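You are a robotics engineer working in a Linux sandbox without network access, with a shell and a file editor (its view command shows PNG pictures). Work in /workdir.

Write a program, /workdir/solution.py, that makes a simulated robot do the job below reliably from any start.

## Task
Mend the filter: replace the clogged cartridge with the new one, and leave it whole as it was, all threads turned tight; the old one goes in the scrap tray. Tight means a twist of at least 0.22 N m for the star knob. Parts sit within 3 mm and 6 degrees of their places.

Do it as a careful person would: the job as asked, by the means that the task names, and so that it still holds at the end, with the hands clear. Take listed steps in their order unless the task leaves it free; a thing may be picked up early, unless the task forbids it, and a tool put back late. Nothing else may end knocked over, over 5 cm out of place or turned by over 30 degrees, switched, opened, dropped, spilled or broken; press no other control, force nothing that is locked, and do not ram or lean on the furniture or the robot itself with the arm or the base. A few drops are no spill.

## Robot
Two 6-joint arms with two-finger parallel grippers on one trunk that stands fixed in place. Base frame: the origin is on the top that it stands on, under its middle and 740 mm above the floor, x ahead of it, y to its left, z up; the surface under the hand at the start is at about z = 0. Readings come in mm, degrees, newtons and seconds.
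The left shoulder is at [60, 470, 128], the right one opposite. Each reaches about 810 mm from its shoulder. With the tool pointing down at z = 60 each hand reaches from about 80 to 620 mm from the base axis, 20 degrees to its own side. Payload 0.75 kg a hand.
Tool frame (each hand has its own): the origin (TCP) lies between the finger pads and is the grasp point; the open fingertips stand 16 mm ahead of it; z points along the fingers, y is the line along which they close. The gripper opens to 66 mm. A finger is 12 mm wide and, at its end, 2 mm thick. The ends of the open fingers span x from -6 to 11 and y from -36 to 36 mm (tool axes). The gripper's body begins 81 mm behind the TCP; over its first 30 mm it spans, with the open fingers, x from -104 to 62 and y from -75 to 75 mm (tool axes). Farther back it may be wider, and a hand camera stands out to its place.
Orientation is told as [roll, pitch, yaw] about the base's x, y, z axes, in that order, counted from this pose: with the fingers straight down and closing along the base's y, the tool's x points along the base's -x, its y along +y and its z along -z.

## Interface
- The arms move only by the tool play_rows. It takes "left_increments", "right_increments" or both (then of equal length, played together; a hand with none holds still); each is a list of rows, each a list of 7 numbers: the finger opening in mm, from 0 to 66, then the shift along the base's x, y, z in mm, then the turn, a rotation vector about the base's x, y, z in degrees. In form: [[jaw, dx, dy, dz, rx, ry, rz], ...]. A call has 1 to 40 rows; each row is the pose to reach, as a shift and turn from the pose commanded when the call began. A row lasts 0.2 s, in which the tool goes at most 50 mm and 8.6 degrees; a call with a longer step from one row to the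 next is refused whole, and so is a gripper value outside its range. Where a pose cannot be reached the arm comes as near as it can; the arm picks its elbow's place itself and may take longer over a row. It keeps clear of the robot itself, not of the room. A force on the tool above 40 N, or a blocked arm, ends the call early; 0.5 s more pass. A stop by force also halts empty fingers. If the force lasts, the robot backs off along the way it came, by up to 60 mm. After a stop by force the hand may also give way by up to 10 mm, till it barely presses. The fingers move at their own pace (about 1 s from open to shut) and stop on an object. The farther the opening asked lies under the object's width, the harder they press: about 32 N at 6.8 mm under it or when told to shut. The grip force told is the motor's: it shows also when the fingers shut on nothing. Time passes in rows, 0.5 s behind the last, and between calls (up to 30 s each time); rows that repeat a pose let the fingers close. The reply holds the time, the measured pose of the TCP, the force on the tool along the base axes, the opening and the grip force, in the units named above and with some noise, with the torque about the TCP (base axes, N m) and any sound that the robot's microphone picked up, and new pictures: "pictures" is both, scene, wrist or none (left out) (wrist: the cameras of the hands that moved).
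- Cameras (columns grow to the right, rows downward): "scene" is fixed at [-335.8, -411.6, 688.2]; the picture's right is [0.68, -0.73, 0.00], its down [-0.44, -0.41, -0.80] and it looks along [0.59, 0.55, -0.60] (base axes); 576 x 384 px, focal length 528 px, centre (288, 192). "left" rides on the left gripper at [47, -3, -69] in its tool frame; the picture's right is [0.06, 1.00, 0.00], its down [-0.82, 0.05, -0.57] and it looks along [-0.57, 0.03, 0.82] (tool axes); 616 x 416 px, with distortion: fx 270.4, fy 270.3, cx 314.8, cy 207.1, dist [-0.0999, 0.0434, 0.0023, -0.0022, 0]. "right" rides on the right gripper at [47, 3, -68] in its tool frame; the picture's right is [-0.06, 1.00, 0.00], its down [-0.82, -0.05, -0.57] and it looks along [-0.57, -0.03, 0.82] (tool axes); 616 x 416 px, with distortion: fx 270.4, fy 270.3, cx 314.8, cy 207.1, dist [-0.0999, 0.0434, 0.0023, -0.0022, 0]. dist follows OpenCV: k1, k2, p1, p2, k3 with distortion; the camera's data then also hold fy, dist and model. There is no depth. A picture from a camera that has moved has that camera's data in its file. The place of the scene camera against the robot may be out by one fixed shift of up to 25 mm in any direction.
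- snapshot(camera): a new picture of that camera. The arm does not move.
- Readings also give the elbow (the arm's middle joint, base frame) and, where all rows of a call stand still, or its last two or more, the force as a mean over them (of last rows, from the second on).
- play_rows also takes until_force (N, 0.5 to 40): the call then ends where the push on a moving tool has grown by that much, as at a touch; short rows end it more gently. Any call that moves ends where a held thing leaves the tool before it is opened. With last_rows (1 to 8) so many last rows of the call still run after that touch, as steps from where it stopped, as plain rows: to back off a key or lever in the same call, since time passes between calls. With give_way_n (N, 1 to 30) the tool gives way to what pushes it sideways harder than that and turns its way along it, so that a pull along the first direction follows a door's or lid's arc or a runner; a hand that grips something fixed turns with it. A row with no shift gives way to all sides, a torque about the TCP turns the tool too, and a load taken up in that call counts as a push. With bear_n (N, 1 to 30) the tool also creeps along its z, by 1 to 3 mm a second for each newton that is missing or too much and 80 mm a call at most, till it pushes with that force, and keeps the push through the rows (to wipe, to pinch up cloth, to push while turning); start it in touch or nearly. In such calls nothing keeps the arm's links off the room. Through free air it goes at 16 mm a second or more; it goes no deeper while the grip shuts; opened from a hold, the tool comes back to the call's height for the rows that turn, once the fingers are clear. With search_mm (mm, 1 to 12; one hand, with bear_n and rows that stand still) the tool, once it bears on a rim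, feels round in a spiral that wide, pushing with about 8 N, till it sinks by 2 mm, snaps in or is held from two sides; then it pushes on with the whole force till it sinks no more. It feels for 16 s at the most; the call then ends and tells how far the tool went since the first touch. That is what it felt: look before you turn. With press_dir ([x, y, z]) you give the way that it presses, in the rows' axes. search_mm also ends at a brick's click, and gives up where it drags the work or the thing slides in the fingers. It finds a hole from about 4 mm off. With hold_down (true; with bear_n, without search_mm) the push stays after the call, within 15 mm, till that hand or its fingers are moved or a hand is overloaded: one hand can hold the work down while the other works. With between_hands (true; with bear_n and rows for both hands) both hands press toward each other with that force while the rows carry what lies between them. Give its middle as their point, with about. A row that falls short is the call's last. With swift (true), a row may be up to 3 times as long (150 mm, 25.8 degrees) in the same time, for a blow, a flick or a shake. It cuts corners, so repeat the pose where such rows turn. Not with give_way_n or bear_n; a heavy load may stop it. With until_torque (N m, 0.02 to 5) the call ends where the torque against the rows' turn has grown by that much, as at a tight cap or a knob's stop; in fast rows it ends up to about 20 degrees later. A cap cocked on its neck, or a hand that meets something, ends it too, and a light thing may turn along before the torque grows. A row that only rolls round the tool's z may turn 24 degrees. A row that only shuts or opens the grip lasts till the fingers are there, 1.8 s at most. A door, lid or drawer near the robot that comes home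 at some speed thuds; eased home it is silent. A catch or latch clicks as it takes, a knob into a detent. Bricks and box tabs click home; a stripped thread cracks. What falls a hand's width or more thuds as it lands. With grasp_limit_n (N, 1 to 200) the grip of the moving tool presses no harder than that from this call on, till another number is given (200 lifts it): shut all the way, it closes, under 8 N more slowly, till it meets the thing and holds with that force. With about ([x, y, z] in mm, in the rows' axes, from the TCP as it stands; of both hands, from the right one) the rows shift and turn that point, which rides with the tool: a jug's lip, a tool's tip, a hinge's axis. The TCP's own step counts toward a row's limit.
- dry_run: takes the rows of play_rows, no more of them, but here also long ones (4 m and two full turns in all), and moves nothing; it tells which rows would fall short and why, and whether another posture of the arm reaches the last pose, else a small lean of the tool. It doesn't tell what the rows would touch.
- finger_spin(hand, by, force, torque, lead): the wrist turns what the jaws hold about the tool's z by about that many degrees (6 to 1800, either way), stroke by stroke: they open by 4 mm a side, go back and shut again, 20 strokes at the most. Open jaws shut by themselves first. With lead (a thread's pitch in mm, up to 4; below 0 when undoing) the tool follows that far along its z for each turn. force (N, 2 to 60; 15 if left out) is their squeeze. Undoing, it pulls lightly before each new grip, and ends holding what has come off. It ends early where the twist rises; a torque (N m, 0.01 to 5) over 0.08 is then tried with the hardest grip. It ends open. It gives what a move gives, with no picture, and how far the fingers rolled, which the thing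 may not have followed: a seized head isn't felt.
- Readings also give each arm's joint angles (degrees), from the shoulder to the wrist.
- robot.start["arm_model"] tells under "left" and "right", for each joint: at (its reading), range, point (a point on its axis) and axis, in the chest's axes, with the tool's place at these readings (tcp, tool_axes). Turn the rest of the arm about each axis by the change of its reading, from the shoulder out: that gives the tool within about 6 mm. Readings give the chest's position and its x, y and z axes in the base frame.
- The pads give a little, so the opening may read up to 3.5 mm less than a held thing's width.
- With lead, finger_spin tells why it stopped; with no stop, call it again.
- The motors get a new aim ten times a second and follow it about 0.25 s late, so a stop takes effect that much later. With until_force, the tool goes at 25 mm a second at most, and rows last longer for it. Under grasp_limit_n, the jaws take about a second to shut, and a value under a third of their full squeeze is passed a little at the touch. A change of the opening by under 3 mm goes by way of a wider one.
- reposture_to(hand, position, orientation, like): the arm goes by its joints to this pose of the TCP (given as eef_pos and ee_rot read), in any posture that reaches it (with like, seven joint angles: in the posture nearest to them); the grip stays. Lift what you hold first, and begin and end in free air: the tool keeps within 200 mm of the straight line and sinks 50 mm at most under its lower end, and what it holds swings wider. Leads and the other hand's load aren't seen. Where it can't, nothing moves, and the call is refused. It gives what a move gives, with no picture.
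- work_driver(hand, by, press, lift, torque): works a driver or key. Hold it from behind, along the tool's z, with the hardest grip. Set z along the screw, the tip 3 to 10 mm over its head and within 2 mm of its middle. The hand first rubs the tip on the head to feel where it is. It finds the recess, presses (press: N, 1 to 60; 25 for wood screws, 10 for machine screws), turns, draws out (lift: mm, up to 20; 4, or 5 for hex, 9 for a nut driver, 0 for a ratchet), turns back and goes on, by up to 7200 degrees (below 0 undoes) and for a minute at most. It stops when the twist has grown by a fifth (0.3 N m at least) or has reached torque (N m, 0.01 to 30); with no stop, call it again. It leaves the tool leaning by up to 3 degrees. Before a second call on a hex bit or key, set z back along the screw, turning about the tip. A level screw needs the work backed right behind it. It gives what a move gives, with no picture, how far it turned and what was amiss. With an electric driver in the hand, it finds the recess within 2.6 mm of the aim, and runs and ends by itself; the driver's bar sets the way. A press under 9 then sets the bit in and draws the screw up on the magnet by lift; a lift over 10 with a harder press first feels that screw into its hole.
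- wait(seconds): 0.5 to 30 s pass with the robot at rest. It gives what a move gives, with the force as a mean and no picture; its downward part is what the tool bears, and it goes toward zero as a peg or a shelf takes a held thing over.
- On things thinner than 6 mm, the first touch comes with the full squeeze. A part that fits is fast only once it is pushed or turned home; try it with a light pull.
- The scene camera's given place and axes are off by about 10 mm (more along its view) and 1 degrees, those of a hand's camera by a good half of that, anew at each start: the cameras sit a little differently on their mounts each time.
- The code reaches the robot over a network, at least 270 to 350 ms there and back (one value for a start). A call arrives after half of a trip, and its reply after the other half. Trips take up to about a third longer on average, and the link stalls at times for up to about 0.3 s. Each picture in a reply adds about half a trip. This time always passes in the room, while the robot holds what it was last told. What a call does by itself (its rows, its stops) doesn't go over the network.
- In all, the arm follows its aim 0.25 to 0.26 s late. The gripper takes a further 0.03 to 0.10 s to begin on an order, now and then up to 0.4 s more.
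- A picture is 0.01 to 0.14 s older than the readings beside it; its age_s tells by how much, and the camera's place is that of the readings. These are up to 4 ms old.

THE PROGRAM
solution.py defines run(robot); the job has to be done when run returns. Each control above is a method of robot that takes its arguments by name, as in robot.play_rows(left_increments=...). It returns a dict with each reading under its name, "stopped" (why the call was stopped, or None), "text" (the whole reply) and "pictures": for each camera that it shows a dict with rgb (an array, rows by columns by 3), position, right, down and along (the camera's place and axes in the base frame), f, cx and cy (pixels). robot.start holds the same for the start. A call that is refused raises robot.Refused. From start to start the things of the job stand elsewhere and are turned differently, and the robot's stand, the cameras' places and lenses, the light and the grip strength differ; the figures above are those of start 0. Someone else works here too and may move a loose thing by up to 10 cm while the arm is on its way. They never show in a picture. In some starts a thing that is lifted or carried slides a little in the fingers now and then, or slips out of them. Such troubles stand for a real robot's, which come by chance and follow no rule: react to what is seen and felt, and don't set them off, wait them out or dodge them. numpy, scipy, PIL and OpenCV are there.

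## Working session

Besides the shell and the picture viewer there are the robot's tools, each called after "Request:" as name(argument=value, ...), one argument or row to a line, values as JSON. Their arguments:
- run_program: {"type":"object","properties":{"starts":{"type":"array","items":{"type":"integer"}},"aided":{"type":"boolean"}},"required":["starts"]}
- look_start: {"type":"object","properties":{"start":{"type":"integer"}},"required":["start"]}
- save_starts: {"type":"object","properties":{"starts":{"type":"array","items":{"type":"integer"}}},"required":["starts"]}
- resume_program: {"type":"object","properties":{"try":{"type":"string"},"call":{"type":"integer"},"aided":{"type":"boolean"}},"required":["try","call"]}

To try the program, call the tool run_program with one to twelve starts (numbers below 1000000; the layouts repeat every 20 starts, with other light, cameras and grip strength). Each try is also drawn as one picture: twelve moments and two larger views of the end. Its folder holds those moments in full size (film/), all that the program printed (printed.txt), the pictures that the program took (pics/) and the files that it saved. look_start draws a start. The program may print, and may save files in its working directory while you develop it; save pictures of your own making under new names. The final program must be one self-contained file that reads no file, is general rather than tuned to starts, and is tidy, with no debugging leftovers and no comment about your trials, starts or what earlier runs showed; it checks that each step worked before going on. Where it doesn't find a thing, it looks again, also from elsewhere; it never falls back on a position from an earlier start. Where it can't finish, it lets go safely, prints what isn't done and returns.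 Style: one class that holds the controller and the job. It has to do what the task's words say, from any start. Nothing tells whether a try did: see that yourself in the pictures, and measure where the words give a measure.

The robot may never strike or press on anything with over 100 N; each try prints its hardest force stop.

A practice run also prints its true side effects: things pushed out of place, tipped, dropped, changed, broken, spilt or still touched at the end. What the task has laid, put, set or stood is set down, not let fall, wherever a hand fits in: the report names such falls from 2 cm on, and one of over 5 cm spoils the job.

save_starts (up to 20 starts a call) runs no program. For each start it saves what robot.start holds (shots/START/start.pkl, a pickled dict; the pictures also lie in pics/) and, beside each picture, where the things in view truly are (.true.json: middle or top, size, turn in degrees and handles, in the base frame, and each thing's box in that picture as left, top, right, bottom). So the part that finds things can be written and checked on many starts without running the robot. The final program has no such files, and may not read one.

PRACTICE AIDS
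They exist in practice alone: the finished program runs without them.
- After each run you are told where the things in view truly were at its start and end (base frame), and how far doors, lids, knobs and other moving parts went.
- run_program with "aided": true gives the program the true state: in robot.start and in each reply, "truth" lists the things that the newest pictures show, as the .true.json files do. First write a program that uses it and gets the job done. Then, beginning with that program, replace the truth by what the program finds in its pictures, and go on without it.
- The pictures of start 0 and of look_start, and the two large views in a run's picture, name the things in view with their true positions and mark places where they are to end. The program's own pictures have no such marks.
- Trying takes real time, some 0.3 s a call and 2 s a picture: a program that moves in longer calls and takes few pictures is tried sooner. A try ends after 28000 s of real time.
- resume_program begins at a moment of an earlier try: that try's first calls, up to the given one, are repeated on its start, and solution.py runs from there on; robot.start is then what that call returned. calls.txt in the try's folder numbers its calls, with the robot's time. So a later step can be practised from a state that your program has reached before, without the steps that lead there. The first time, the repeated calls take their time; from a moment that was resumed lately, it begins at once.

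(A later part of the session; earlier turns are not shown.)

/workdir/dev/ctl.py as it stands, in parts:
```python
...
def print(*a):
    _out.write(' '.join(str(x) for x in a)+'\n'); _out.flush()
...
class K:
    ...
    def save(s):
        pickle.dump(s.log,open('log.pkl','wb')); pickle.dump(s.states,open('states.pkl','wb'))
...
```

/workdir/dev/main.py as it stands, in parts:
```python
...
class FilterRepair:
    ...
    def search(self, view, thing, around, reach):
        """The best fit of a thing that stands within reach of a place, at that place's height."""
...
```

View /workdir/runs/046_start99/film.png

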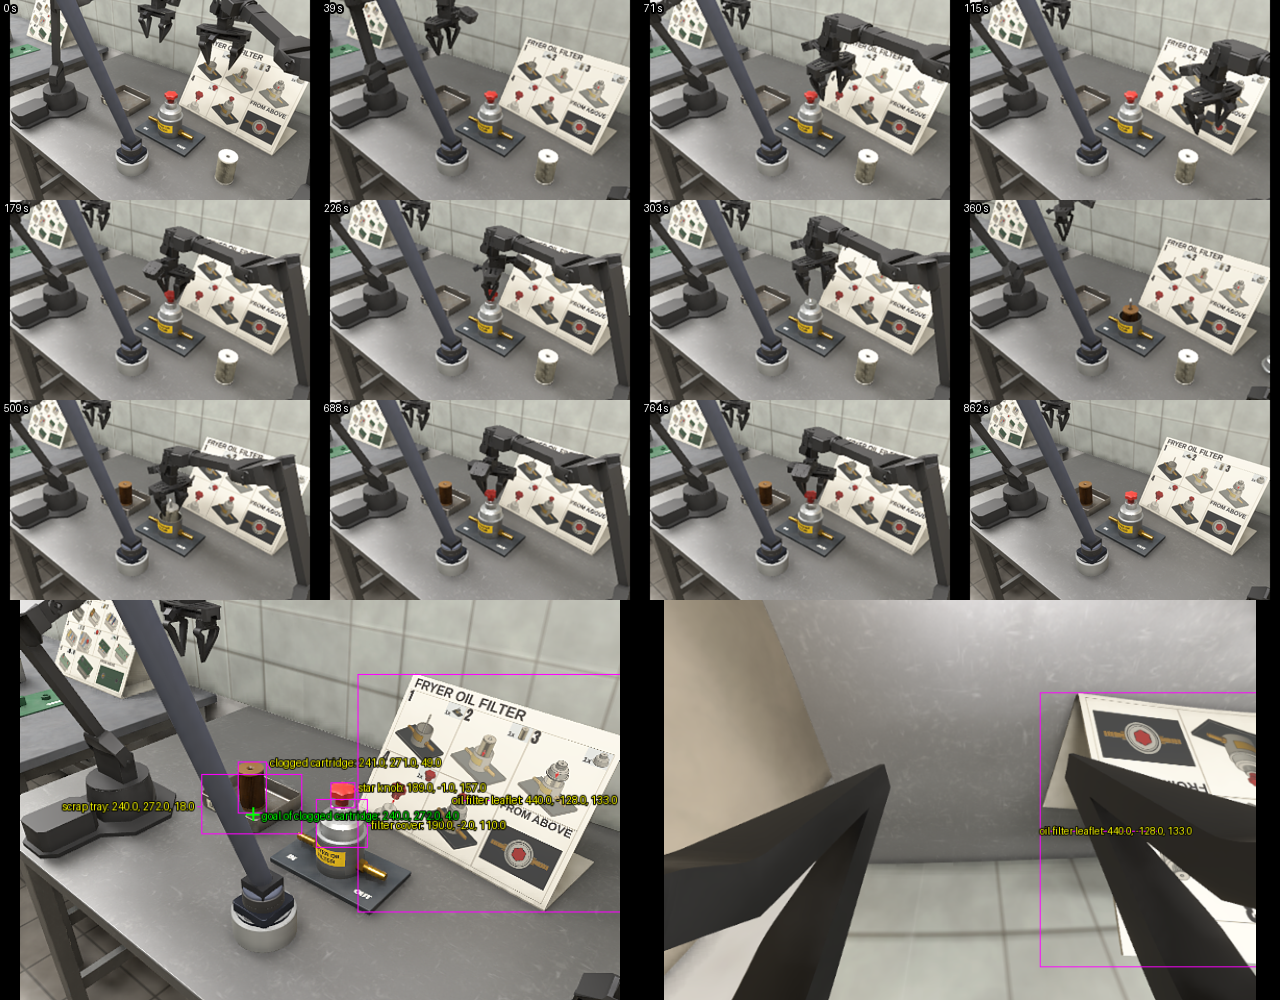

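```bash
cd /workdir; cp dev/main.py solution.py; python - <<'E'
import ast,re
src=open('/workdir/solution.py').read(); t=ast.parse(src)
names=[n.name for n in ast.walk(t) if isinstance(n,ast.FunctionDef)]+[y.id for n in t.body if isinstance(n,ast.Assign) for x in n.targets for y in ast.walk(x) if isinstance(y,ast.Name)]+[a.asname or a.name for n in t.body if isinstance(n,(ast.Import,ast.ImportFrom)) for a in n.names]
print('unused:',[n for n in names if len(re.findall(r'\b%s\b'%n,src))<2])
print([l for l in src.split('\n') if re.search(r'truth|open\(|pickle|trial|debug|start \d',l)], max(map(len,src.split('\n'))), len(src.split('\n')))
E
grep -n "print(" solution.py; md5sum solution.py; ls runs | sed 's/.*start//' | sort -n | uniq | tail -5
```

```text
unused: ['__init__']
[] 120 1217
1165:                print(f"{part.name}: {trouble}")
1204:                print("Done:", to_do.pop(0))
1206:            print(f"Stopped: {trouble}. Not done: {', '.join(to_do)}.")
1212:                print(f"The {arm.name} hand is not clear: {trouble}.")
881419dbfb83b8b93b0d6faa81f5e6c2  solution.py
98
99
104
105
114
```

Request:
run_program(
  starts=[1200,2301,3402,4503,5604,6705,7806,8907,10008,11109,12212,13314],
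)

```text
start 1200: the program ran to its end; ended at 828 s after 427 calls; force stops 0; side effects: none; picture: runs/047_start1200/film.png
truly, at the start (base frame, mm): new cartridge middle [225.0, -269.0, 45.0], turned -105.0 degrees; filter cover middle [240.0, -50.0, 110.0], turned -90.0 degrees; star knob middle [240.0, -50.0, 157.0], turned -90.0 degrees; filter scrap top [150.0, 225.0, 4.0], turned -55.0 degrees; oil filter bowl middle [240.0, -50.0, 78.0], turned -90.0 degrees; oil filter leaflet middle [535.0, -46.0, 133.0], turned -102.0 degrees; scrap tray middle [150.0, 225.0, 18.0], turned -55.0 degrees
truly, at the end (base frame, mm): new cartridge middle [241.0, -50.0, 67.0], turned -90.0 degrees; filter cover middle [241.0, -50.0, 110.0], turned -92.0 degrees; star knob middle [240.0, -50.0, 157.0], turned -4.0 degrees; clogged cartridge middle [150.0, 222.0, 49.0], turned -88.0 degrees; filter scrap top [150.0, 224.0, 4.0], turned -55.0 degrees; scrap tray middle [150.0, 224.0, 18.0], turned -55.0 degrees
Done: take off the knob
Done: take off the cover
Done: put the clogged cartridge in the tray
Done: fit the new cartridge
Done: refit the cover
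Done: tighten the knob

start 2301: the program ran to its end; ended at 830 s after 423 calls; force stops 0; side effects: none; picture: runs/047_start2301/film.png
truly, at the start (base frame, mm): new cartridge middle [153.0, -256.0, 45.0], turned 37.0 degrees; filter cover middle [240.0, -50.0, 110.0], turned -90.0 degrees; star knob middle [240.0, -50.0, 157.0], turned -90.0 degrees; filter scrap top [162.0, 208.0, 4.0], turned -54.0 degrees; oil filter leaflet middle [503.0, -165.0, 133.0], turned -92.0 degrees; oil filter bowl middle [240.0, -50.0, 78.0], turned -90.0 degrees; scrap tray middle [162.0, 208.0, 18.0], turned -54.0 degrees
truly, at the end (base frame, mm): new cartridge middle [240.0, -49.0, 67.0], turned 38.0 degrees; filter cover middle [240.0, -51.0, 110.0], turned -91.0 degrees; star knob middle [240.0, -50.0, 157.0], turned 7.0 degrees; clogged cartridge middle [162.0, 204.0, 49.0], turned -87.0 degrees; filter scrap top [162.0, 208.0, 4.0], turned -54.0 degrees; scrap tray middle [162.0, 208.0, 18.0], turned -54.0 degrees; oil filter leaflet middle [503.0, -165.0, 133.0], turned -92.0 degrees
Done: take off the knob
Done: take off the cover
Done: put the clogged cartridge in the tray
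Done: fit the new cartridge
Done: refit the cover
Done: tighten the knob

start 3402: the program ran to its end; ended at 852 s after 466 calls; force stops 0; side effects: none; picture: runs/047_start3402/film.png
truly, at the start (base frame, mm): new cartridge middle [105.0, -147.0, 45.0], turned -138.0 degrees; filter cover middle [240.0, -50.0, 110.0], turned -90.0 degrees; star knob middle [240.0, -50.0, 157.0], turned -90.0 degrees; filter scrap top [256.0, 180.0, 4.0], turned -85.0 degrees; oil filter bowl middle [240.0, -50.0, 78.0], turned -90.0 degrees; scrap tray middle [256.0, 180.0, 18.0], turned -85.0 degrees; oil filter leaflet middle [540.0, 45.0, 133.0], turned -87.0 degrees
truly, at the end (base frame, mm): new cartridge middle [241.0, -51.0, 67.0], turned -154.0 degrees; filter cover middle [240.0, -51.0, 110.0], turned -90.0 degrees; star knob middle [240.0, -50.0, 157.0], turned -122.0 degrees; clogged cartridge middle [257.0, 177.0, 49.0], turned -75.0 degrees; filter scrap top [256.0, 180.0, 4.0], turned -85.0 degrees; scrap tray middle [256.0, 180.0, 18.0], turned -85.0 degrees
Done: take off the knob
Done: take off the cover
Done: put the clogged cartridge in the tray
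Done: fit the new cartridge
Done: refit the cover
Done: tighten the knob

start 4503: the program ran to its end; ended at 851 s after 432 calls; force stops 0; side effects: none; picture: runs/047_start4503/film.png
truly, at the start (base frame, mm): new cartridge middle [213.0, -242.0, 45.0], turned -124.0 degrees; filter cover middle [190.0, 0.0, 110.0], turned -90.0 degrees; star knob middle [190.0, 0.0, 157.0], turned -90.0 degrees; filter scrap top [289.0, 230.0, 4.0], turned -88.0 degrees; scrap tray middle [289.0, 230.0, 18.0], turned -88.0 degrees; oil filter bowl middle [190.0, 0.0, 78.0], turned -90.0 degrees; oil filter leaflet middle [514.0, -86.0, 133.0], turned -92.0 degrees
truly, at the end (base frame, mm): filter cover middle [189.0, -1.0, 110.0], turned -90.0 degrees; star knob middle [190.0, 0.0, 157.0], turned -104.0 degrees; clogged cartridge middle [291.0, 227.0, 49.0], turned -62.0 degrees; scrap tray middle [289.0, 230.0, 18.0], turned -88.0 degrees
Done: take off the knob
Done: take off the cover
Done: put the clogged cartridge in the tray
Done: fit the new cartridge
Done: refit the cover
Done: tighten the knob

start 5604: the program ran to its end; ended at 822 s after 419 calls; force stops 0; side effects: none; picture: runs/047_start5604/film.png
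truly, at the start (base frame, mm): new cartridge middle [169.0, 330.0, 45.0], turned -138.0 degrees; filter cover middle [160.0, 50.0, 110.0], turned 90.0 degrees; star knob middle [160.0, 50.0, 157.0], turned 90.0 degrees; oil filter bowl middle [160.0, 50.0, 78.0], turned 90.0 degrees
truly, at the end (base frame, mm): filter cover middle [160.0, 49.0, 110.0], turned 90.0 degrees; star knob middle [160.0, 50.0, 157.0], turned 171.0 degrees; clogged cartridge middle [54.0, -189.0, 49.0], turned 103.0 degrees; filter scrap top [55.0, -192.0, 4.0], turned 117.0 degrees
Done: take off the knob
Done: take off the cover
Done: put the clogged cartridge in the tray
Done: fit the new cartridge
Done: refit the cover
Done: tighten the knob

start 6705: the program ran to its end; ended at 833 s after 429 calls; force stops 0; side effects: none; picture: runs/047_start6705/film.png
truly, at the start (base frame, mm): new cartridge middle [234.0, -226.0, 45.0], turned -57.0 degrees; filter cover middle [140.0, -50.0, 110.0], turned -90.0 degrees; star knob middle [140.0, -50.0, 157.0], turned -90.0 degrees; filter scrap top [156.0, 243.0, 4.0], turned -119.0 degrees; oil filter leaflet middle [401.0, -55.0, 133.0], turned -89.0 degrees; oil filter bowl middle [140.0, -50.0, 78.0], turned -90.0 degrees; scrap tray middle [156.0, 243.0, 18.0], turned -119.0 degrees
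truly, at the end (base frame, mm): new cartridge middle [139.0, -49.0, 67.0], turned -32.0 degrees; filter cover middle [140.0, -49.0, 110.0], turned -88.0 degrees; star knob middle [140.0, -50.0, 157.0], turned -110.0 degrees; clogged cartridge middle [158.0, 241.0, 49.0], turned -76.0 degrees; filter scrap top [156.0, 243.0, 4.0], turned -119.0 degrees; scrap tray middle [156.0, 243.0, 18.0], turned -119.0 degrees
Done: take off the knob
Done: take off the cover
Done: put the clogged cartridge in the tray
Done: fit the new cartridge
Done: refit the cover
Done: tighten the knob

start 7806: the program ran to its end; ended at 841 s after 431 calls; force stops 0; side effects: none; picture: runs/047_start7806/film.png
truly, at the start (base frame, mm): new cartridge middle [131.0, -239.0, 45.0], turned 119.0 degrees; filter cover middle [240.0, -50.0, 110.0], turned -90.0 degrees; star knob middle [240.0, -50.0, 157.0], turned -90.0 degrees; filter scrap top [263.0, 239.0, 4.0], turned -58.0 degrees; oil filter leaflet middle [453.0, -126.0, 133.0], turned -88.0 degrees; oil filter bowl middle [240.0, -50.0, 78.0], turned -90.0 degrees; scrap tray middle [263.0, 239.0, 18.0], turned -58.0 degrees
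truly, at the end (base frame, mm): new cartridge middle [240.0, -50.0, 67.0], turned 113.0 degrees; filter cover middle [241.0, -49.0, 110.0], turned -85.0 degrees; star knob middle [240.0, -50.0, 157.0], turned 8.0 degrees; clogged cartridge middle [266.0, 237.0, 49.0], turned -68.0 degrees; filter scrap top [263.0, 239.0, 4.0], turned -58.0 degrees; scrap tray middle [263.0, 239.0, 18.0], turned -58.0 degrees; oil filter leaflet middle [453.0, -126.0, 133.0], turned -88.0 degrees
Done: take off the knob
Done: take off the cover
Done: put the clogged cartridge in the tray
Done: fit the new cartridge
cover: the right arm was stopped: stopped in row 9 (right hand): the held thing left the tool; the commanded pose is now the measured one
Done: refit the cover
Done: tighten the knob

start 8907: the program ran to its end; ended at 886 s after 446 calls; force stops 0; side effects: none; picture: runs/047_start8907/film.png
truly, at the start (base frame, mm): new cartridge middle [112.0, -260.0, 45.0], turned 172.0 degrees; filter cover middle [140.0, -50.0, 110.0], turned -90.0 degrees; star knob middle [140.0, -50.0, 157.0], turned -90.0 degrees; filter scrap top [80.0, 237.0, 4.0], turned -84.0 degrees; oil filter leaflet middle [377.0, 8.0, 133.0], turned -72.0 degrees; oil filter bowl middle [140.0, -50.0, 78.0], turned -90.0 degrees
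truly, at the end (base frame, mm): new cartridge middle [141.0, -51.0, 67.0], turned 174.0 degrees; filter cover middle [140.0, -51.0, 110.0], turned -89.0 degrees; star knob middle [140.0, -50.0, 157.0], turned 23.0 degrees; clogged cartridge middle [80.0, 234.0, 49.0], turned -94.0 degrees; scrap tray middle [80.0, 237.0, 18.0], turned -84.0 degrees
Done: take off the knob
Done: take off the cover
Done: put the clogged cartridge in the tray
Done: fit the new cartridge
Done: refit the cover
Done: tighten the knob

start 10008: the program ran to its end; ended at 883 s after 435 calls; force stops 0; side effects: none; picture: runs/047_start10008/film.png
truly, at the start (base frame, mm): new cartridge middle [164.0, -265.0, 45.0], turned 50.0 degrees; filter cover middle [190.0, 0.0, 110.0], turned -90.0 degrees; star knob middle [190.0, 0.0, 157.0], turned -90.0 degrees; filter scrap top [304.0, 263.0, 4.0], turned -97.0 degrees; oil filter leaflet middle [427.0, -94.0, 133.0], turned -105.0 degrees; oil filter bowl middle [190.0, 0.0, 78.0], turned -90.0 degrees; scrap tray middle [304.0, 263.0, 18.0], turned -97.0 degrees
truly, at the end (base frame, mm): new cartridge middle [192.0, -1.0, 67.0], turned 60.0 degrees; filter cover middle [191.0, -1.0, 110.0], turned -91.0 degrees; star knob middle [191.0, -1.0, 157.0], turned -115.0 degrees; clogged cartridge middle [307.0, 261.0, 49.0], turned -57.0 degrees; filter scrap top [304.0, 263.0, 4.0], turned -97.0 degrees; scrap tray middle [304.0, 263.0, 18.0], turned -97.0 degrees; oil filter leaflet middle [427.0, -94.0, 133.0], turned -105.0 degrees
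Done: take off the knob
Done: take off the cover
Done: put the clogged cartridge in the tray
Done: fit the new cartridge
Done: refit the cover
Done: tighten the knob

start 11109: the program ran to its end; ended at 804 s after 409 calls; force stops 0; side effects: none; picture: runs/047_start11109/film.png
truly, at the start (base frame, mm): new cartridge middle [164.0, -233.0, 45.0], turned 30.0 degrees; filter cover middle [140.0, -50.0, 110.0], turned -90.0 degrees; star knob middle [140.0, -50.0, 157.0], turned -90.0 degrees; filter scrap top [223.0, 219.0, 4.0], turned -55.0 degrees; oil filter leaflet middle [408.0, -130.0, 133.0], turned -88.0 degrees; scrap tray middle [223.0, 219.0, 18.0], turned -55.0 degrees; oil filter bowl middle [140.0, -50.0, 78.0], turned -90.0 degrees
truly, at the end (base frame, mm): filter cover middle [139.0, -51.0, 110.0], turned -85.0 degrees; star knob middle [140.0, -50.0, 157.0], turned 24.0 degrees; clogged cartridge middle [224.0, 215.0, 49.0], turned -69.0 degrees; filter scrap top [223.0, 219.0, 4.0], turned -55.0 degrees; scrap tray middle [223.0, 219.0, 18.0], turned -55.0 degrees; oil filter leaflet middle [408.0, -130.0, 133.0], turned -88.0 degrees
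Done: take off the knob
Done: take off the cover
Done: put the clogged cartridge in the tray
Done: fit the new cartridge
Done: refit the cover
Done: tighten the knob

start 12212: the program ran to its end; ended at 836 s after 432 calls; force stops 0; side effects: none; picture: runs/047_start12212/film.png
truly, at the start (base frame, mm): new cartridge middle [215.0, 212.0, 45.0], turned -91.0 degrees; filter cover middle [160.0, 50.0, 110.0], turned 90.0 degrees; star knob middle [160.0, 50.0, 157.0], turned 90.0 degrees; filter scrap top [129.0, -209.0, 4.0], turned 100.0 degrees; oil filter bowl middle [160.0, 50.0, 78.0], turned 90.0 degrees; scrap tray middle [129.0, -209.0, 18.0], turned 100.0 degrees
truly, at the end (base frame, mm): filter cover middle [160.0, 50.0, 110.0], turned 89.0 degrees; star knob middle [160.0, 50.0, 157.0], turned 48.0 degrees; clogged cartridge middle [131.0, -205.0, 49.0], turned 88.0 degrees; filter scrap top [129.0, -209.0, 4.0], turned 100.0 degrees; scrap tray middle [129.0, -209.0, 18.0], turned 100.0 degrees
Done: take off the knob
Done: take off the cover
Done: put the clogged cartridge in the tray
Done: fit the new cartridge
Done: refit the cover
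Done: tighten the knob

start 13314: the program ran to its end; ended at 926 s after 449 calls; force stops 0; side effects: none; picture: runs/047_start13314/film.png
truly, at the start (base frame, mm): new cartridge middle [263.0, 308.0, 45.0], turned 31.0 degrees; filter cover middle [160.0, 100.0, 110.0], turned 90.0 degrees; star knob middle [160.0, 100.0, 157.0], turned 90.0 degrees; filter scrap top [66.0, -181.0, 4.0], turned 76.0 degrees; oil filter bowl middle [160.0, 100.0, 78.0], turned 90.0 degrees
truly, at the end (base frame, mm): filter cover middle [160.0, 99.0, 110.0], turned 90.0 degrees; star knob middle [160.0, 100.0, 157.0], turned 110.0 degrees; clogged cartridge middle [65.0, -187.0, 49.0], turned 100.0 degrees; filter scrap top [66.0, -181.0, 4.0], turned 76.0 degrees
knob: it is not between the fingers
knob: the left arm was stopped: stopped in row 1 (left hand): the held thing left the tool; the commanded pose is now the measured one
Done: take off the knob
Done: take off the cover
Done: put the clogged cartridge in the tray
Done: fit the new cartridge
Done: refit the cover
Done: tighten the knob
```

```bash
cd /workdir/runs; ls 047_start4503 047_start4503/film; ls 047_start4503/pics | wc -l; ls 047_start4503/pics | head -6; tail -22 047_start4503/calls.txt | cut -c1-330; grep -n -B6 -A2 "left the tool" 047_start13314/calls.txt | cut -c1-260; grep -n -B3 -A2 "left the tool" 047_start7806/calls.txt | cut -c1-260
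```

```text
047_start4503:
calls.txt
film
film.png
pics
printed.txt
solution.py

047_start4503/film:
00_0s.png
01_35s.png
02_58s.png
03_102s.png
04_157s.png
05_223s.png
06_271s.png
07_376s.png
08_521s.png
09_678s.png
10_752s.png
11_851s.png
200
000_left.json
000_left.png
000_right.json
000_right.png
000_scene.json
000_scene.png
411 811.0 s play_rows
412 812.4 s play_rows
413 813.4 s play_rows
414 814.5 s play_rows
415 815.5 s play_rows
416 817.3 s wait
417 818.5 s play_rows
418 820.0 s play_rows
419 822.4 s play_rows
420 828.7 s play_rows
421 829.0 s snapshot
422 832.7 s play_rows
423 833.7 s play_rows
424 835.1 s play_rows
425 836.2 s reposture_to
426 837.4 s play_rows
427 838.4 s play_rows
428 840.9 s play_rows
429 842.3 s play_rows
430 843.4 s reposture_to
431 845.0 s play_rows
432 851.3 s play_rows
```

View /workdir/runs/047_start13314/film.png

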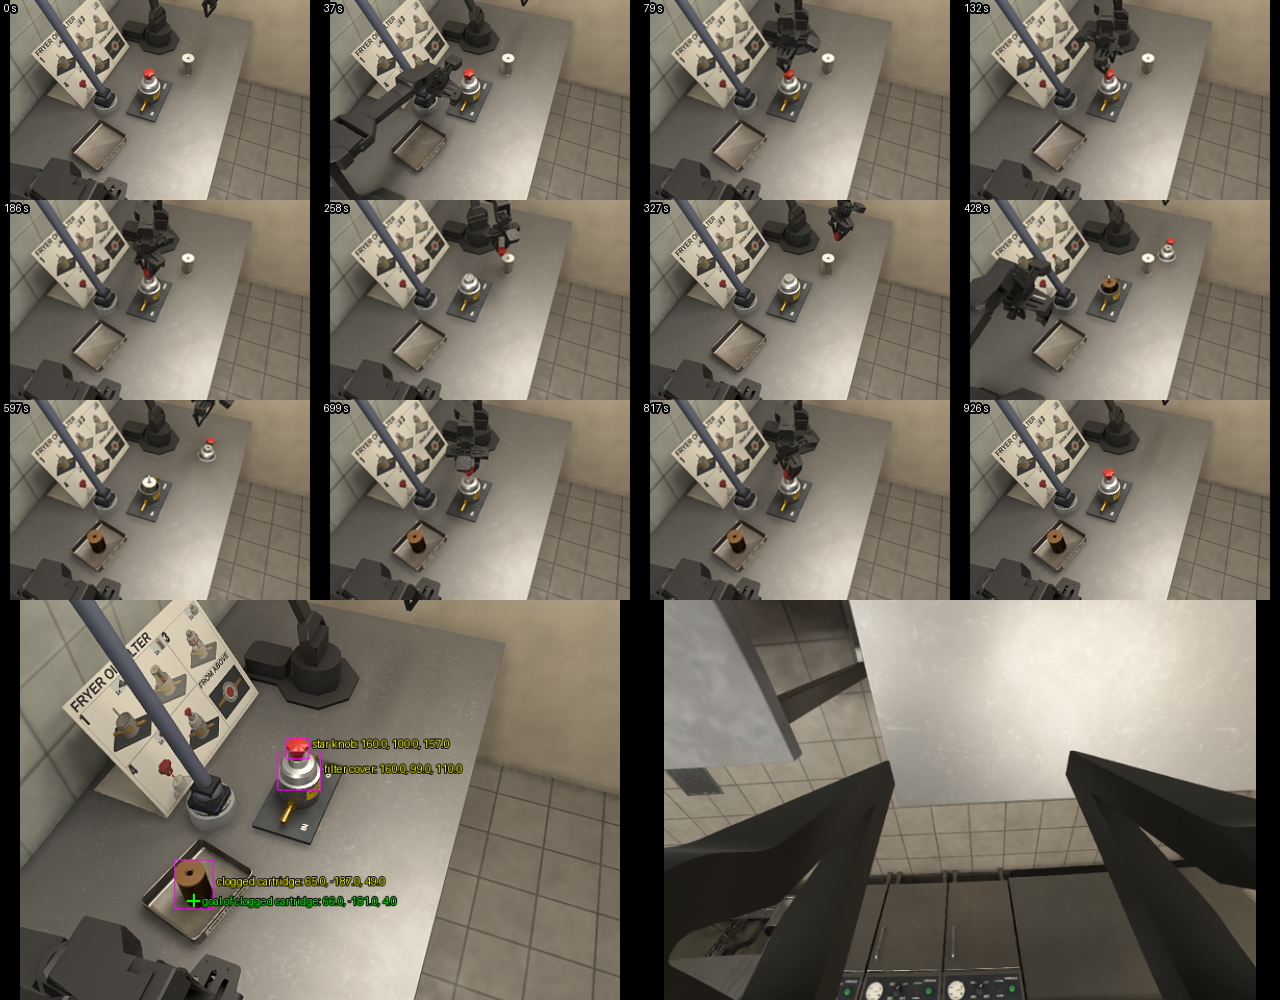

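```bash
cd /workdir; md5sum solution.py dev/main.py; cd runs; ls 047_start4503/pics | grep png | tr '\n' ' '; echo; for d in 047_*; do echo "$d waits: $(grep -c wait $d/calls.txt)"; done
cd /workdir/dev; python - <<'E'
import glob, numpy as np
from PIL import Image, ImageDraw
rows=[]
for st in (4503,5604,11109,12212):
    P=[p for p in sorted(glob.glob(f'/workdir/runs/047_start{st}/pics/*.png')) if 'scene' not in p]
    n=len(P); pick=P[int(n*0.58):int(n*0.58)+16:2]
    row=[]
    for p in pick:
        im=Image.open(p).convert('RGB').rotate(180).resize((246,166)); ImageDraw.Draw(im).text((3,3),f"{st} {p.split('/')[-1]}",fill=(0,255,0)); row.append(np.array(im))
    rows.append(np.hstack(row))
Image.fromarray(np.vstack(rows)).save('/tmp/newcheck.png')
E
```

```text
881419dbfb83b8b93b0d6faa81f5e6c2  solution.py
881419dbfb83b8b93b0d6faa81f5e6c2  dev/main.py
000_left.png 000_right.png 000_scene.png 001_scene.png 005_left.png 009_right.png 010_scene.png 013_left.png 017_left.png 019_left.png 020_scene.png 024_left.png 027_left.png 029_left.png 031_left.png 034_left.png 036_left.png 039_right.png 043_right.png 045_right.png 050_right.png 054_right.png 057_right.png 059_right.png 062_right.png 066_right.png 068_right.png 072_right.png 075_right.png 077_right.png 083_right.png 089_right.png 095_right.png 102_right.png 109_right.png 116_right.png 122_right.png 129_right.png 135_right.png 142_right.png 148_right.png 149_scene.png 158_right.png 171_right.png 174_right.png 176_right.png 179_right.png 180_scene.png 188_right.png 203_left.png 205_left.png 207_left.png 210_left.png 213_left.png 218_left.png 225_left.png 239_left.png 241_left.png 244_right.png 246_right.png 249_right.png 253_right.png 255_right.png 258_right.png 262_right.png 263_right.png 273_right.png 275_right.png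 283_right.png 284_right.png 286_right.png 290_right.png 292_right.png 296_right.png 300_right.png 307_right.png 309_right.png 318_right.png 319_right.png 321_right.png 325_right.png 329_right.png 333_right.png 337_right.png 338_right.png 341_right.png 343_right.png 350_right.png 352_right.png 354_right.png 360_right.png 368_right.png 374_right.png 380_right.png 388_right.png 396_right.png 403_right.png 429_right.png 456_right.png 468_right.png 
047_start10008 waits: 1
047_start11109 waits: 1
047_start1200 waits: 1
047_start12212 waits: 1
047_start13314 waits: 1
047_start2301 waits: 2
047_start3402 waits: 1
047_start4503 waits: 1
047_start5604 waits: 1
047_start6705 waits: 1
047_start7806 waits: 1
047_start8907 waits: 1
```

View /tmp/newcheck.png

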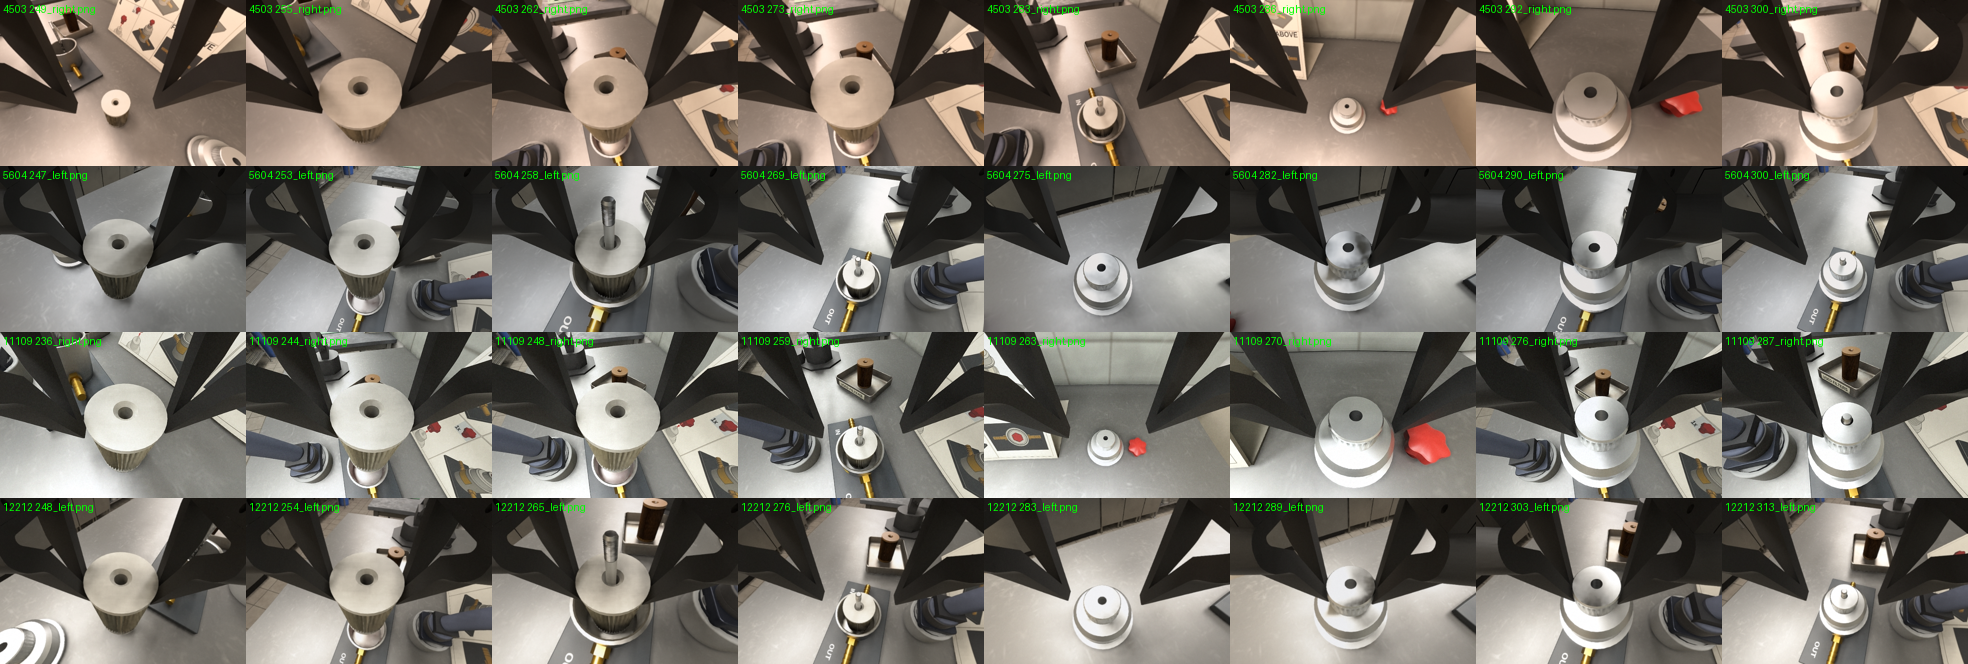

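Request:
run_program(
  starts=[14410,15511,16613,17715,18816,19917,21018,22119],
)

```text
start 14410: the program ran to its end; ended at 830 s after 436 calls; force stops 0; side effects: none; picture: runs/048_start14410/film.png
truly, at the start (base frame, mm): new cartridge middle [40.0, -190.0, 45.0], turned -106.0 degrees; filter cover middle [240.0, -50.0, 110.0], turned -90.0 degrees; star knob middle [240.0, -50.0, 157.0], turned -90.0 degrees; filter scrap top [236.0, 202.0, 4.0], turned -125.0 degrees; oil filter bowl middle [240.0, -50.0, 78.0], turned -90.0 degrees; scrap tray middle [236.0, 202.0, 18.0], turned -125.0 degrees; oil filter leaflet middle [523.0, -164.0, 133.0], turned -103.0 degrees
truly, at the end (base frame, mm): filter cover middle [241.0, -50.0, 110.0], turned -90.0 degrees; star knob middle [240.0, -50.0, 157.0], turned -3.0 degrees; clogged cartridge middle [236.0, 200.0, 49.0], turned -75.0 degrees; filter scrap top [236.0, 202.0, 4.0], turned -125.0 degrees; scrap tray middle [236.0, 202.0, 18.0], turned -125.0 degrees; oil filter leaflet middle [523.0, -164.0, 133.0], turned -103.0 degrees
Done: take off the knob
Done: take off the cover
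Done: put the clogged cartridge in the tray
Done: fit the new cartridge
Done: refit the cover
Done: tighten the knob

start 15511: the program ran to its end; ended at 819 s after 407 calls; force stops 0; side effects: none; picture: runs/048_start15511/film.png
truly, at the start (base frame, mm): new cartridge middle [266.0, -264.0, 45.0], turned -136.0 degrees; filter cover middle [190.0, 0.0, 110.0], turned -90.0 degrees; star knob middle [190.0, 0.0, 157.0], turned -90.0 degrees; filter scrap top [275.0, 281.0, 4.0], turned -120.0 degrees; oil filter leaflet middle [472.0, -90.0, 133.0], turned -83.0 degrees; oil filter bowl middle [190.0, 0.0, 78.0], turned -90.0 degrees; scrap tray middle [275.0, 281.0, 18.0], turned -120.0 degrees
truly, at the end (base frame, mm): new cartridge middle [189.0, 0.0, 67.0], turned -60.0 degrees; filter cover middle [191.0, 0.0, 110.0], turned -90.0 degrees; star knob middle [190.0, 0.0, 157.0], turned 4.0 degrees; clogged cartridge middle [275.0, 281.0, 49.0], turned -57.0 degrees; filter scrap top [275.0, 281.0, 4.0], turned -120.0 degrees; scrap tray middle [275.0, 281.0, 18.0], turned -120.0 degrees
Done: take off the knob
Done: take off the cover
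Done: put the clogged cartridge in the tray
Done: fit the new cartridge
Done: refit the cover
Done: tighten the knob

start 16613: the program ran to its end; ended at 916 s after 466 calls; force stops 0; side effects: none; picture: runs/048_start16613/film.png
truly, at the start (base frame, mm): new cartridge middle [253.0, -222.0, 45.0], turned -154.0 degrees; filter cover middle [140.0, -50.0, 110.0], turned -90.0 degrees; star knob middle [140.0, -50.0, 157.0], turned -90.0 degrees; filter scrap top [232.0, 199.0, 4.0], turned -115.0 degrees; oil filter leaflet middle [461.0, -61.0, 133.0], turned -93.0 degrees; scrap tray middle [232.0, 199.0, 18.0], turned -115.0 degrees; oil filter bowl middle [140.0, -50.0, 78.0], turned -90.0 degrees
truly, at the end (base frame, mm): new cartridge middle [140.0, -50.0, 67.0], turned -127.0 degrees; filter cover middle [140.0, -50.0, 110.0], turned -84.0 degrees; star knob middle [140.0, -50.0, 157.0], turned -111.0 degrees; clogged cartridge middle [235.0, 195.0, 49.0], turned -69.0 degrees; filter scrap top [232.0, 199.0, 4.0], turned -115.0 degrees; scrap tray middle [232.0, 199.0, 18.0], turned -115.0 degrees
Done: take off the knob
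Done: take off the cover
Done: put the clogged cartridge in the tray
Done: fit the new cartridge
cover: the right arm was stopped: stopped in row 9 (right hand): the held thing left the tool; the commanded pose is now the measured one
Done: refit the cover
Done: tighten the knob

start 17715: the program ran to its end; ended at 879 s after 439 calls; force stops 0; side effects: none; picture: runs/048_start17715/film.png
truly, at the start (base frame, mm): new cartridge middle [177.0, -277.0, 45.0], turned 39.0 degrees; filter cover middle [190.0, 0.0, 110.0], turned -90.0 degrees; star knob middle [190.0, 0.0, 157.0], turned -90.0 degrees; filter scrap top [305.0, 249.0, 4.0], turned -91.0 degrees; oil filter leaflet middle [465.0, -84.0, 133.0], turned -83.0 degrees; oil filter bowl middle [190.0, 0.0, 78.0], turned -90.0 degrees; scrap tray middle [305.0, 249.0, 18.0], turned -91.0 degrees
truly, at the end (base frame, mm): filter cover middle [190.0, 0.0, 110.0], turned -90.0 degrees; star knob middle [190.0, 0.0, 157.0], turned -8.0 degrees; clogged cartridge middle [306.0, 249.0, 49.0], turned -58.0 degrees; filter scrap top [305.0, 249.0, 4.0], turned -91.0 degrees; scrap tray middle [305.0, 249.0, 18.0], turned -91.0 degrees
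Done: take off the knob
Done: take off the cover
Done: put the clogged cartridge in the tray
Done: fit the new cartridge
Done: refit the cover
Done: tighten the knob

start 18816: the program ran to its end; ended at 860 s after 435 calls; force stops 0; side effects: none; picture: runs/048_start18816/film.png
truly, at the start (base frame, mm): new cartridge middle [157.0, -242.0, 45.0], turned -70.0 degrees; filter cover middle [190.0, 0.0, 110.0], turned -90.0 degrees; star knob middle [190.0, 0.0, 157.0], turned -90.0 degrees; filter scrap top [162.0, 277.0, 4.0], turned -53.0 degrees; oil filter leaflet middle [467.0, -40.0, 133.0], turned -80.0 degrees; oil filter bowl middle [190.0, 0.0, 78.0], turned -90.0 degrees; scrap tray middle [162.0, 277.0, 18.0], turned -53.0 degrees
truly, at the end (base frame, mm): new cartridge middle [190.0, 0.0, 67.0], turned -57.0 degrees; filter cover middle [189.0, 0.0, 110.0], turned -90.0 degrees; star knob middle [189.0, 0.0, 157.0], turned 21.0 degrees; clogged cartridge middle [162.0, 274.0, 49.0], turned -78.0 degrees; filter scrap top [162.0, 277.0, 4.0], turned -53.0 degrees; scrap tray middle [162.0, 277.0, 18.0], turned -53.0 degrees
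Done: take off the knob
Done: take off the cover
Done: put the clogged cartridge in the tray
new cartridge: it is not where it was
Done: fit the new cartridge
Done: refit the cover
Done: tighten the knob

start 19917: the program ran to its end; ended at 836 s after 419 calls; force stops 0; side effects: none; picture: runs/048_start19917/film.png
truly, at the start (base frame, mm): new cartridge middle [104.0, -237.0, 45.0], turned 164.0 degrees; filter cover middle [190.0, 0.0, 110.0], turned -90.0 degrees; star knob middle [190.0, 0.0, 157.0], turned -90.0 degrees; filter scrap top [261.0, 259.0, 4.0], turned -87.0 degrees; scrap tray middle [261.0, 259.0, 18.0], turned -87.0 degrees; oil filter bowl middle [190.0, 0.0, 78.0], turned -90.0 degrees; oil filter leaflet middle [473.0, -7.0, 133.0], turned -89.0 degrees
truly, at the end (base frame, mm): new cartridge middle [191.0, 0.0, 67.0], turned 155.0 degrees; filter cover middle [191.0, 0.0, 110.0], turned -91.0 degrees; star knob middle [190.0, 0.0, 157.0], turned -164.0 degrees; clogged cartridge middle [263.0, 257.0, 49.0], turned -62.0 degrees; filter scrap top [261.0, 259.0, 4.0], turned -87.0 degrees; scrap tray middle [261.0, 259.0, 18.0], turned -87.0 degrees
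Done: take off the knob
Done: take off the cover
Done: put the clogged cartridge in the tray
Done: fit the new cartridge
Done: refit the cover
Done: tighten the knob

start 21018: the program ran to its end; ended at 849 s after 442 calls; force stops 0; side effects: none; picture: runs/048_start21018/film.png
truly, at the start (base frame, mm): new cartridge middle [159.0, -213.0, 45.0], turned 78.0 degrees; filter cover middle [190.0, 0.0, 110.0], turned -90.0 degrees; star knob middle [190.0, 0.0, 157.0], turned -90.0 degrees; filter scrap top [198.0, 252.0, 4.0], turned -102.0 degrees; oil filter leaflet middle [472.0, -33.0, 133.0], turned -107.0 degrees; oil filter bowl middle [190.0, 0.0, 78.0], turned -90.0 degrees; scrap tray middle [198.0, 252.0, 18.0], turned -102.0 degrees
truly, at the end (base frame, mm): new cartridge middle [192.0, -1.0, 67.0], turned 83.0 degrees; filter cover middle [191.0, -2.0, 110.0], turned -91.0 degrees; star knob middle [192.0, -2.0, 157.0], turned -43.0 degrees; clogged cartridge middle [199.0, 249.0, 49.0], turned -74.0 degrees; filter scrap top [198.0, 252.0, 4.0], turned -102.0 degrees; scrap tray middle [198.0, 252.0, 18.0], turned -102.0 degrees
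Done: take off the knob
Done: take off the cover
Done: put the clogged cartridge in the tray
Done: fit the new cartridge
Done: refit the cover
Done: tighten the knob

start 22119: the program ran to its end; ended at 980 s after 490 calls; force stops 0; side effects: none; picture: runs/048_start22119/film.png
truly, at the start (base frame, mm): new cartridge middle [132.0, -247.0, 45.0], turned -131.0 degrees; filter cover middle [190.0, 0.0, 110.0], turned -90.0 degrees; star knob middle [190.0, 0.0, 157.0], turned -90.0 degrees; filter scrap top [240.0, 273.0, 4.0], turned -91.0 degrees; oil filter leaflet middle [440.0, -128.0, 133.0], turned -98.0 degrees; oil filter bowl middle [190.0, 0.0, 78.0], turned -90.0 degrees; scrap tray middle [240.0, 273.0, 18.0], turned -91.0 degrees
truly, at the end (base frame, mm): new cartridge middle [189.0, 0.0, 67.0], turned -129.0 degrees; filter cover middle [190.0, -1.0, 110.0], turned -91.0 degrees; star knob middle [190.0, 0.0, 157.0], turned -57.0 degrees; clogged cartridge middle [243.0, 270.0, 49.0], turned -63.0 degrees; filter scrap top [240.0, 273.0, 4.0], turned -91.0 degrees; scrap tray middle [240.0, 273.0, 18.0], turned -91.0 degrees; oil filter leaflet middle [440.0, -128.0, 133.0], turned -98.0 degrees
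knob: the right arm was stopped: stopped in row 7 (right hand): the held thing left the tool; the commanded pose is now the measured one
knob: it is not where it was
Done: take off the knob
Done: take off the cover
Done: put the clogged cartridge in the tray
Done: fit the new cartridge
Done: refit the cover
Done: tighten the knob
```

```bash
cd /workdir; md5sum solution.py runs/047_start1200/solution.py runs/048_start22119/solution.py; grep -c "left the tool" runs/04[78]_*/printed.txt | grep -v ':0'; grep -h "it is not" runs/04[78]_*/printed.txt; python - <<'E'
import glob, numpy as np
from PIL import Image, ImageDraw
rows=[]
for st in (14410,17715):
    P=[p for p in sorted(glob.glob(f'/workdir/runs/048_start{st}/pics/*.png')) if 'scene' not in p]
    n=len(P); row=[]
    for p in P[int(n*0.58):int(n*0.58)+16:2]:
        im=Image.open(p).convert('RGB').rotate(180).resize((246,166)); ImageDraw.Draw(im).text((3,3),f"{st} {p.split('/')[-1]}",fill=(0,255,0)); row.append(np.array(im))
    rows.append(np.hstack(row))
Image.fromarray(np.vstack(rows)).save('/tmp/newcheck2.png')
E
```

```text
881419dbfb83b8b93b0d6faa81f5e6c2  solution.py
881419dbfb83b8b93b0d6faa81f5e6c2  runs/047_start1200/solution.py
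881419dbfb83b8b93b0d6faa81f5e6c2  runs/048_start22119/solution.py
runs/047_start13314/printed.txt:1
runs/047_start7806/printed.txt:1
runs/048_start16613/printed.txt:1
runs/048_start22119/printed.txt:1
knob: it is not between the fingers
new cartridge: it is not where it was
knob: it is not where it was
```

View /tmp/newcheck2.png

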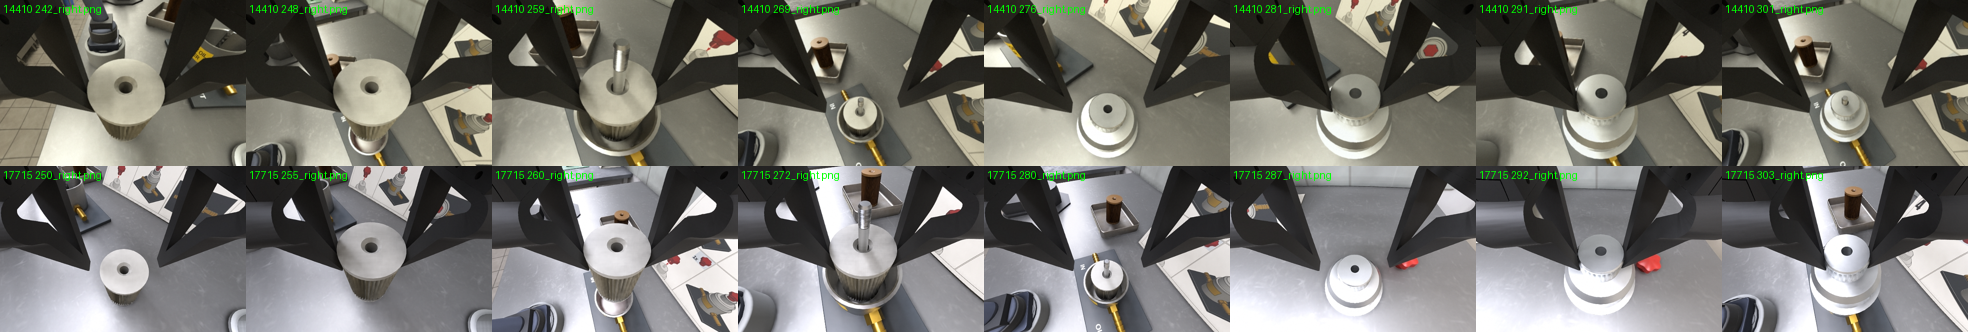

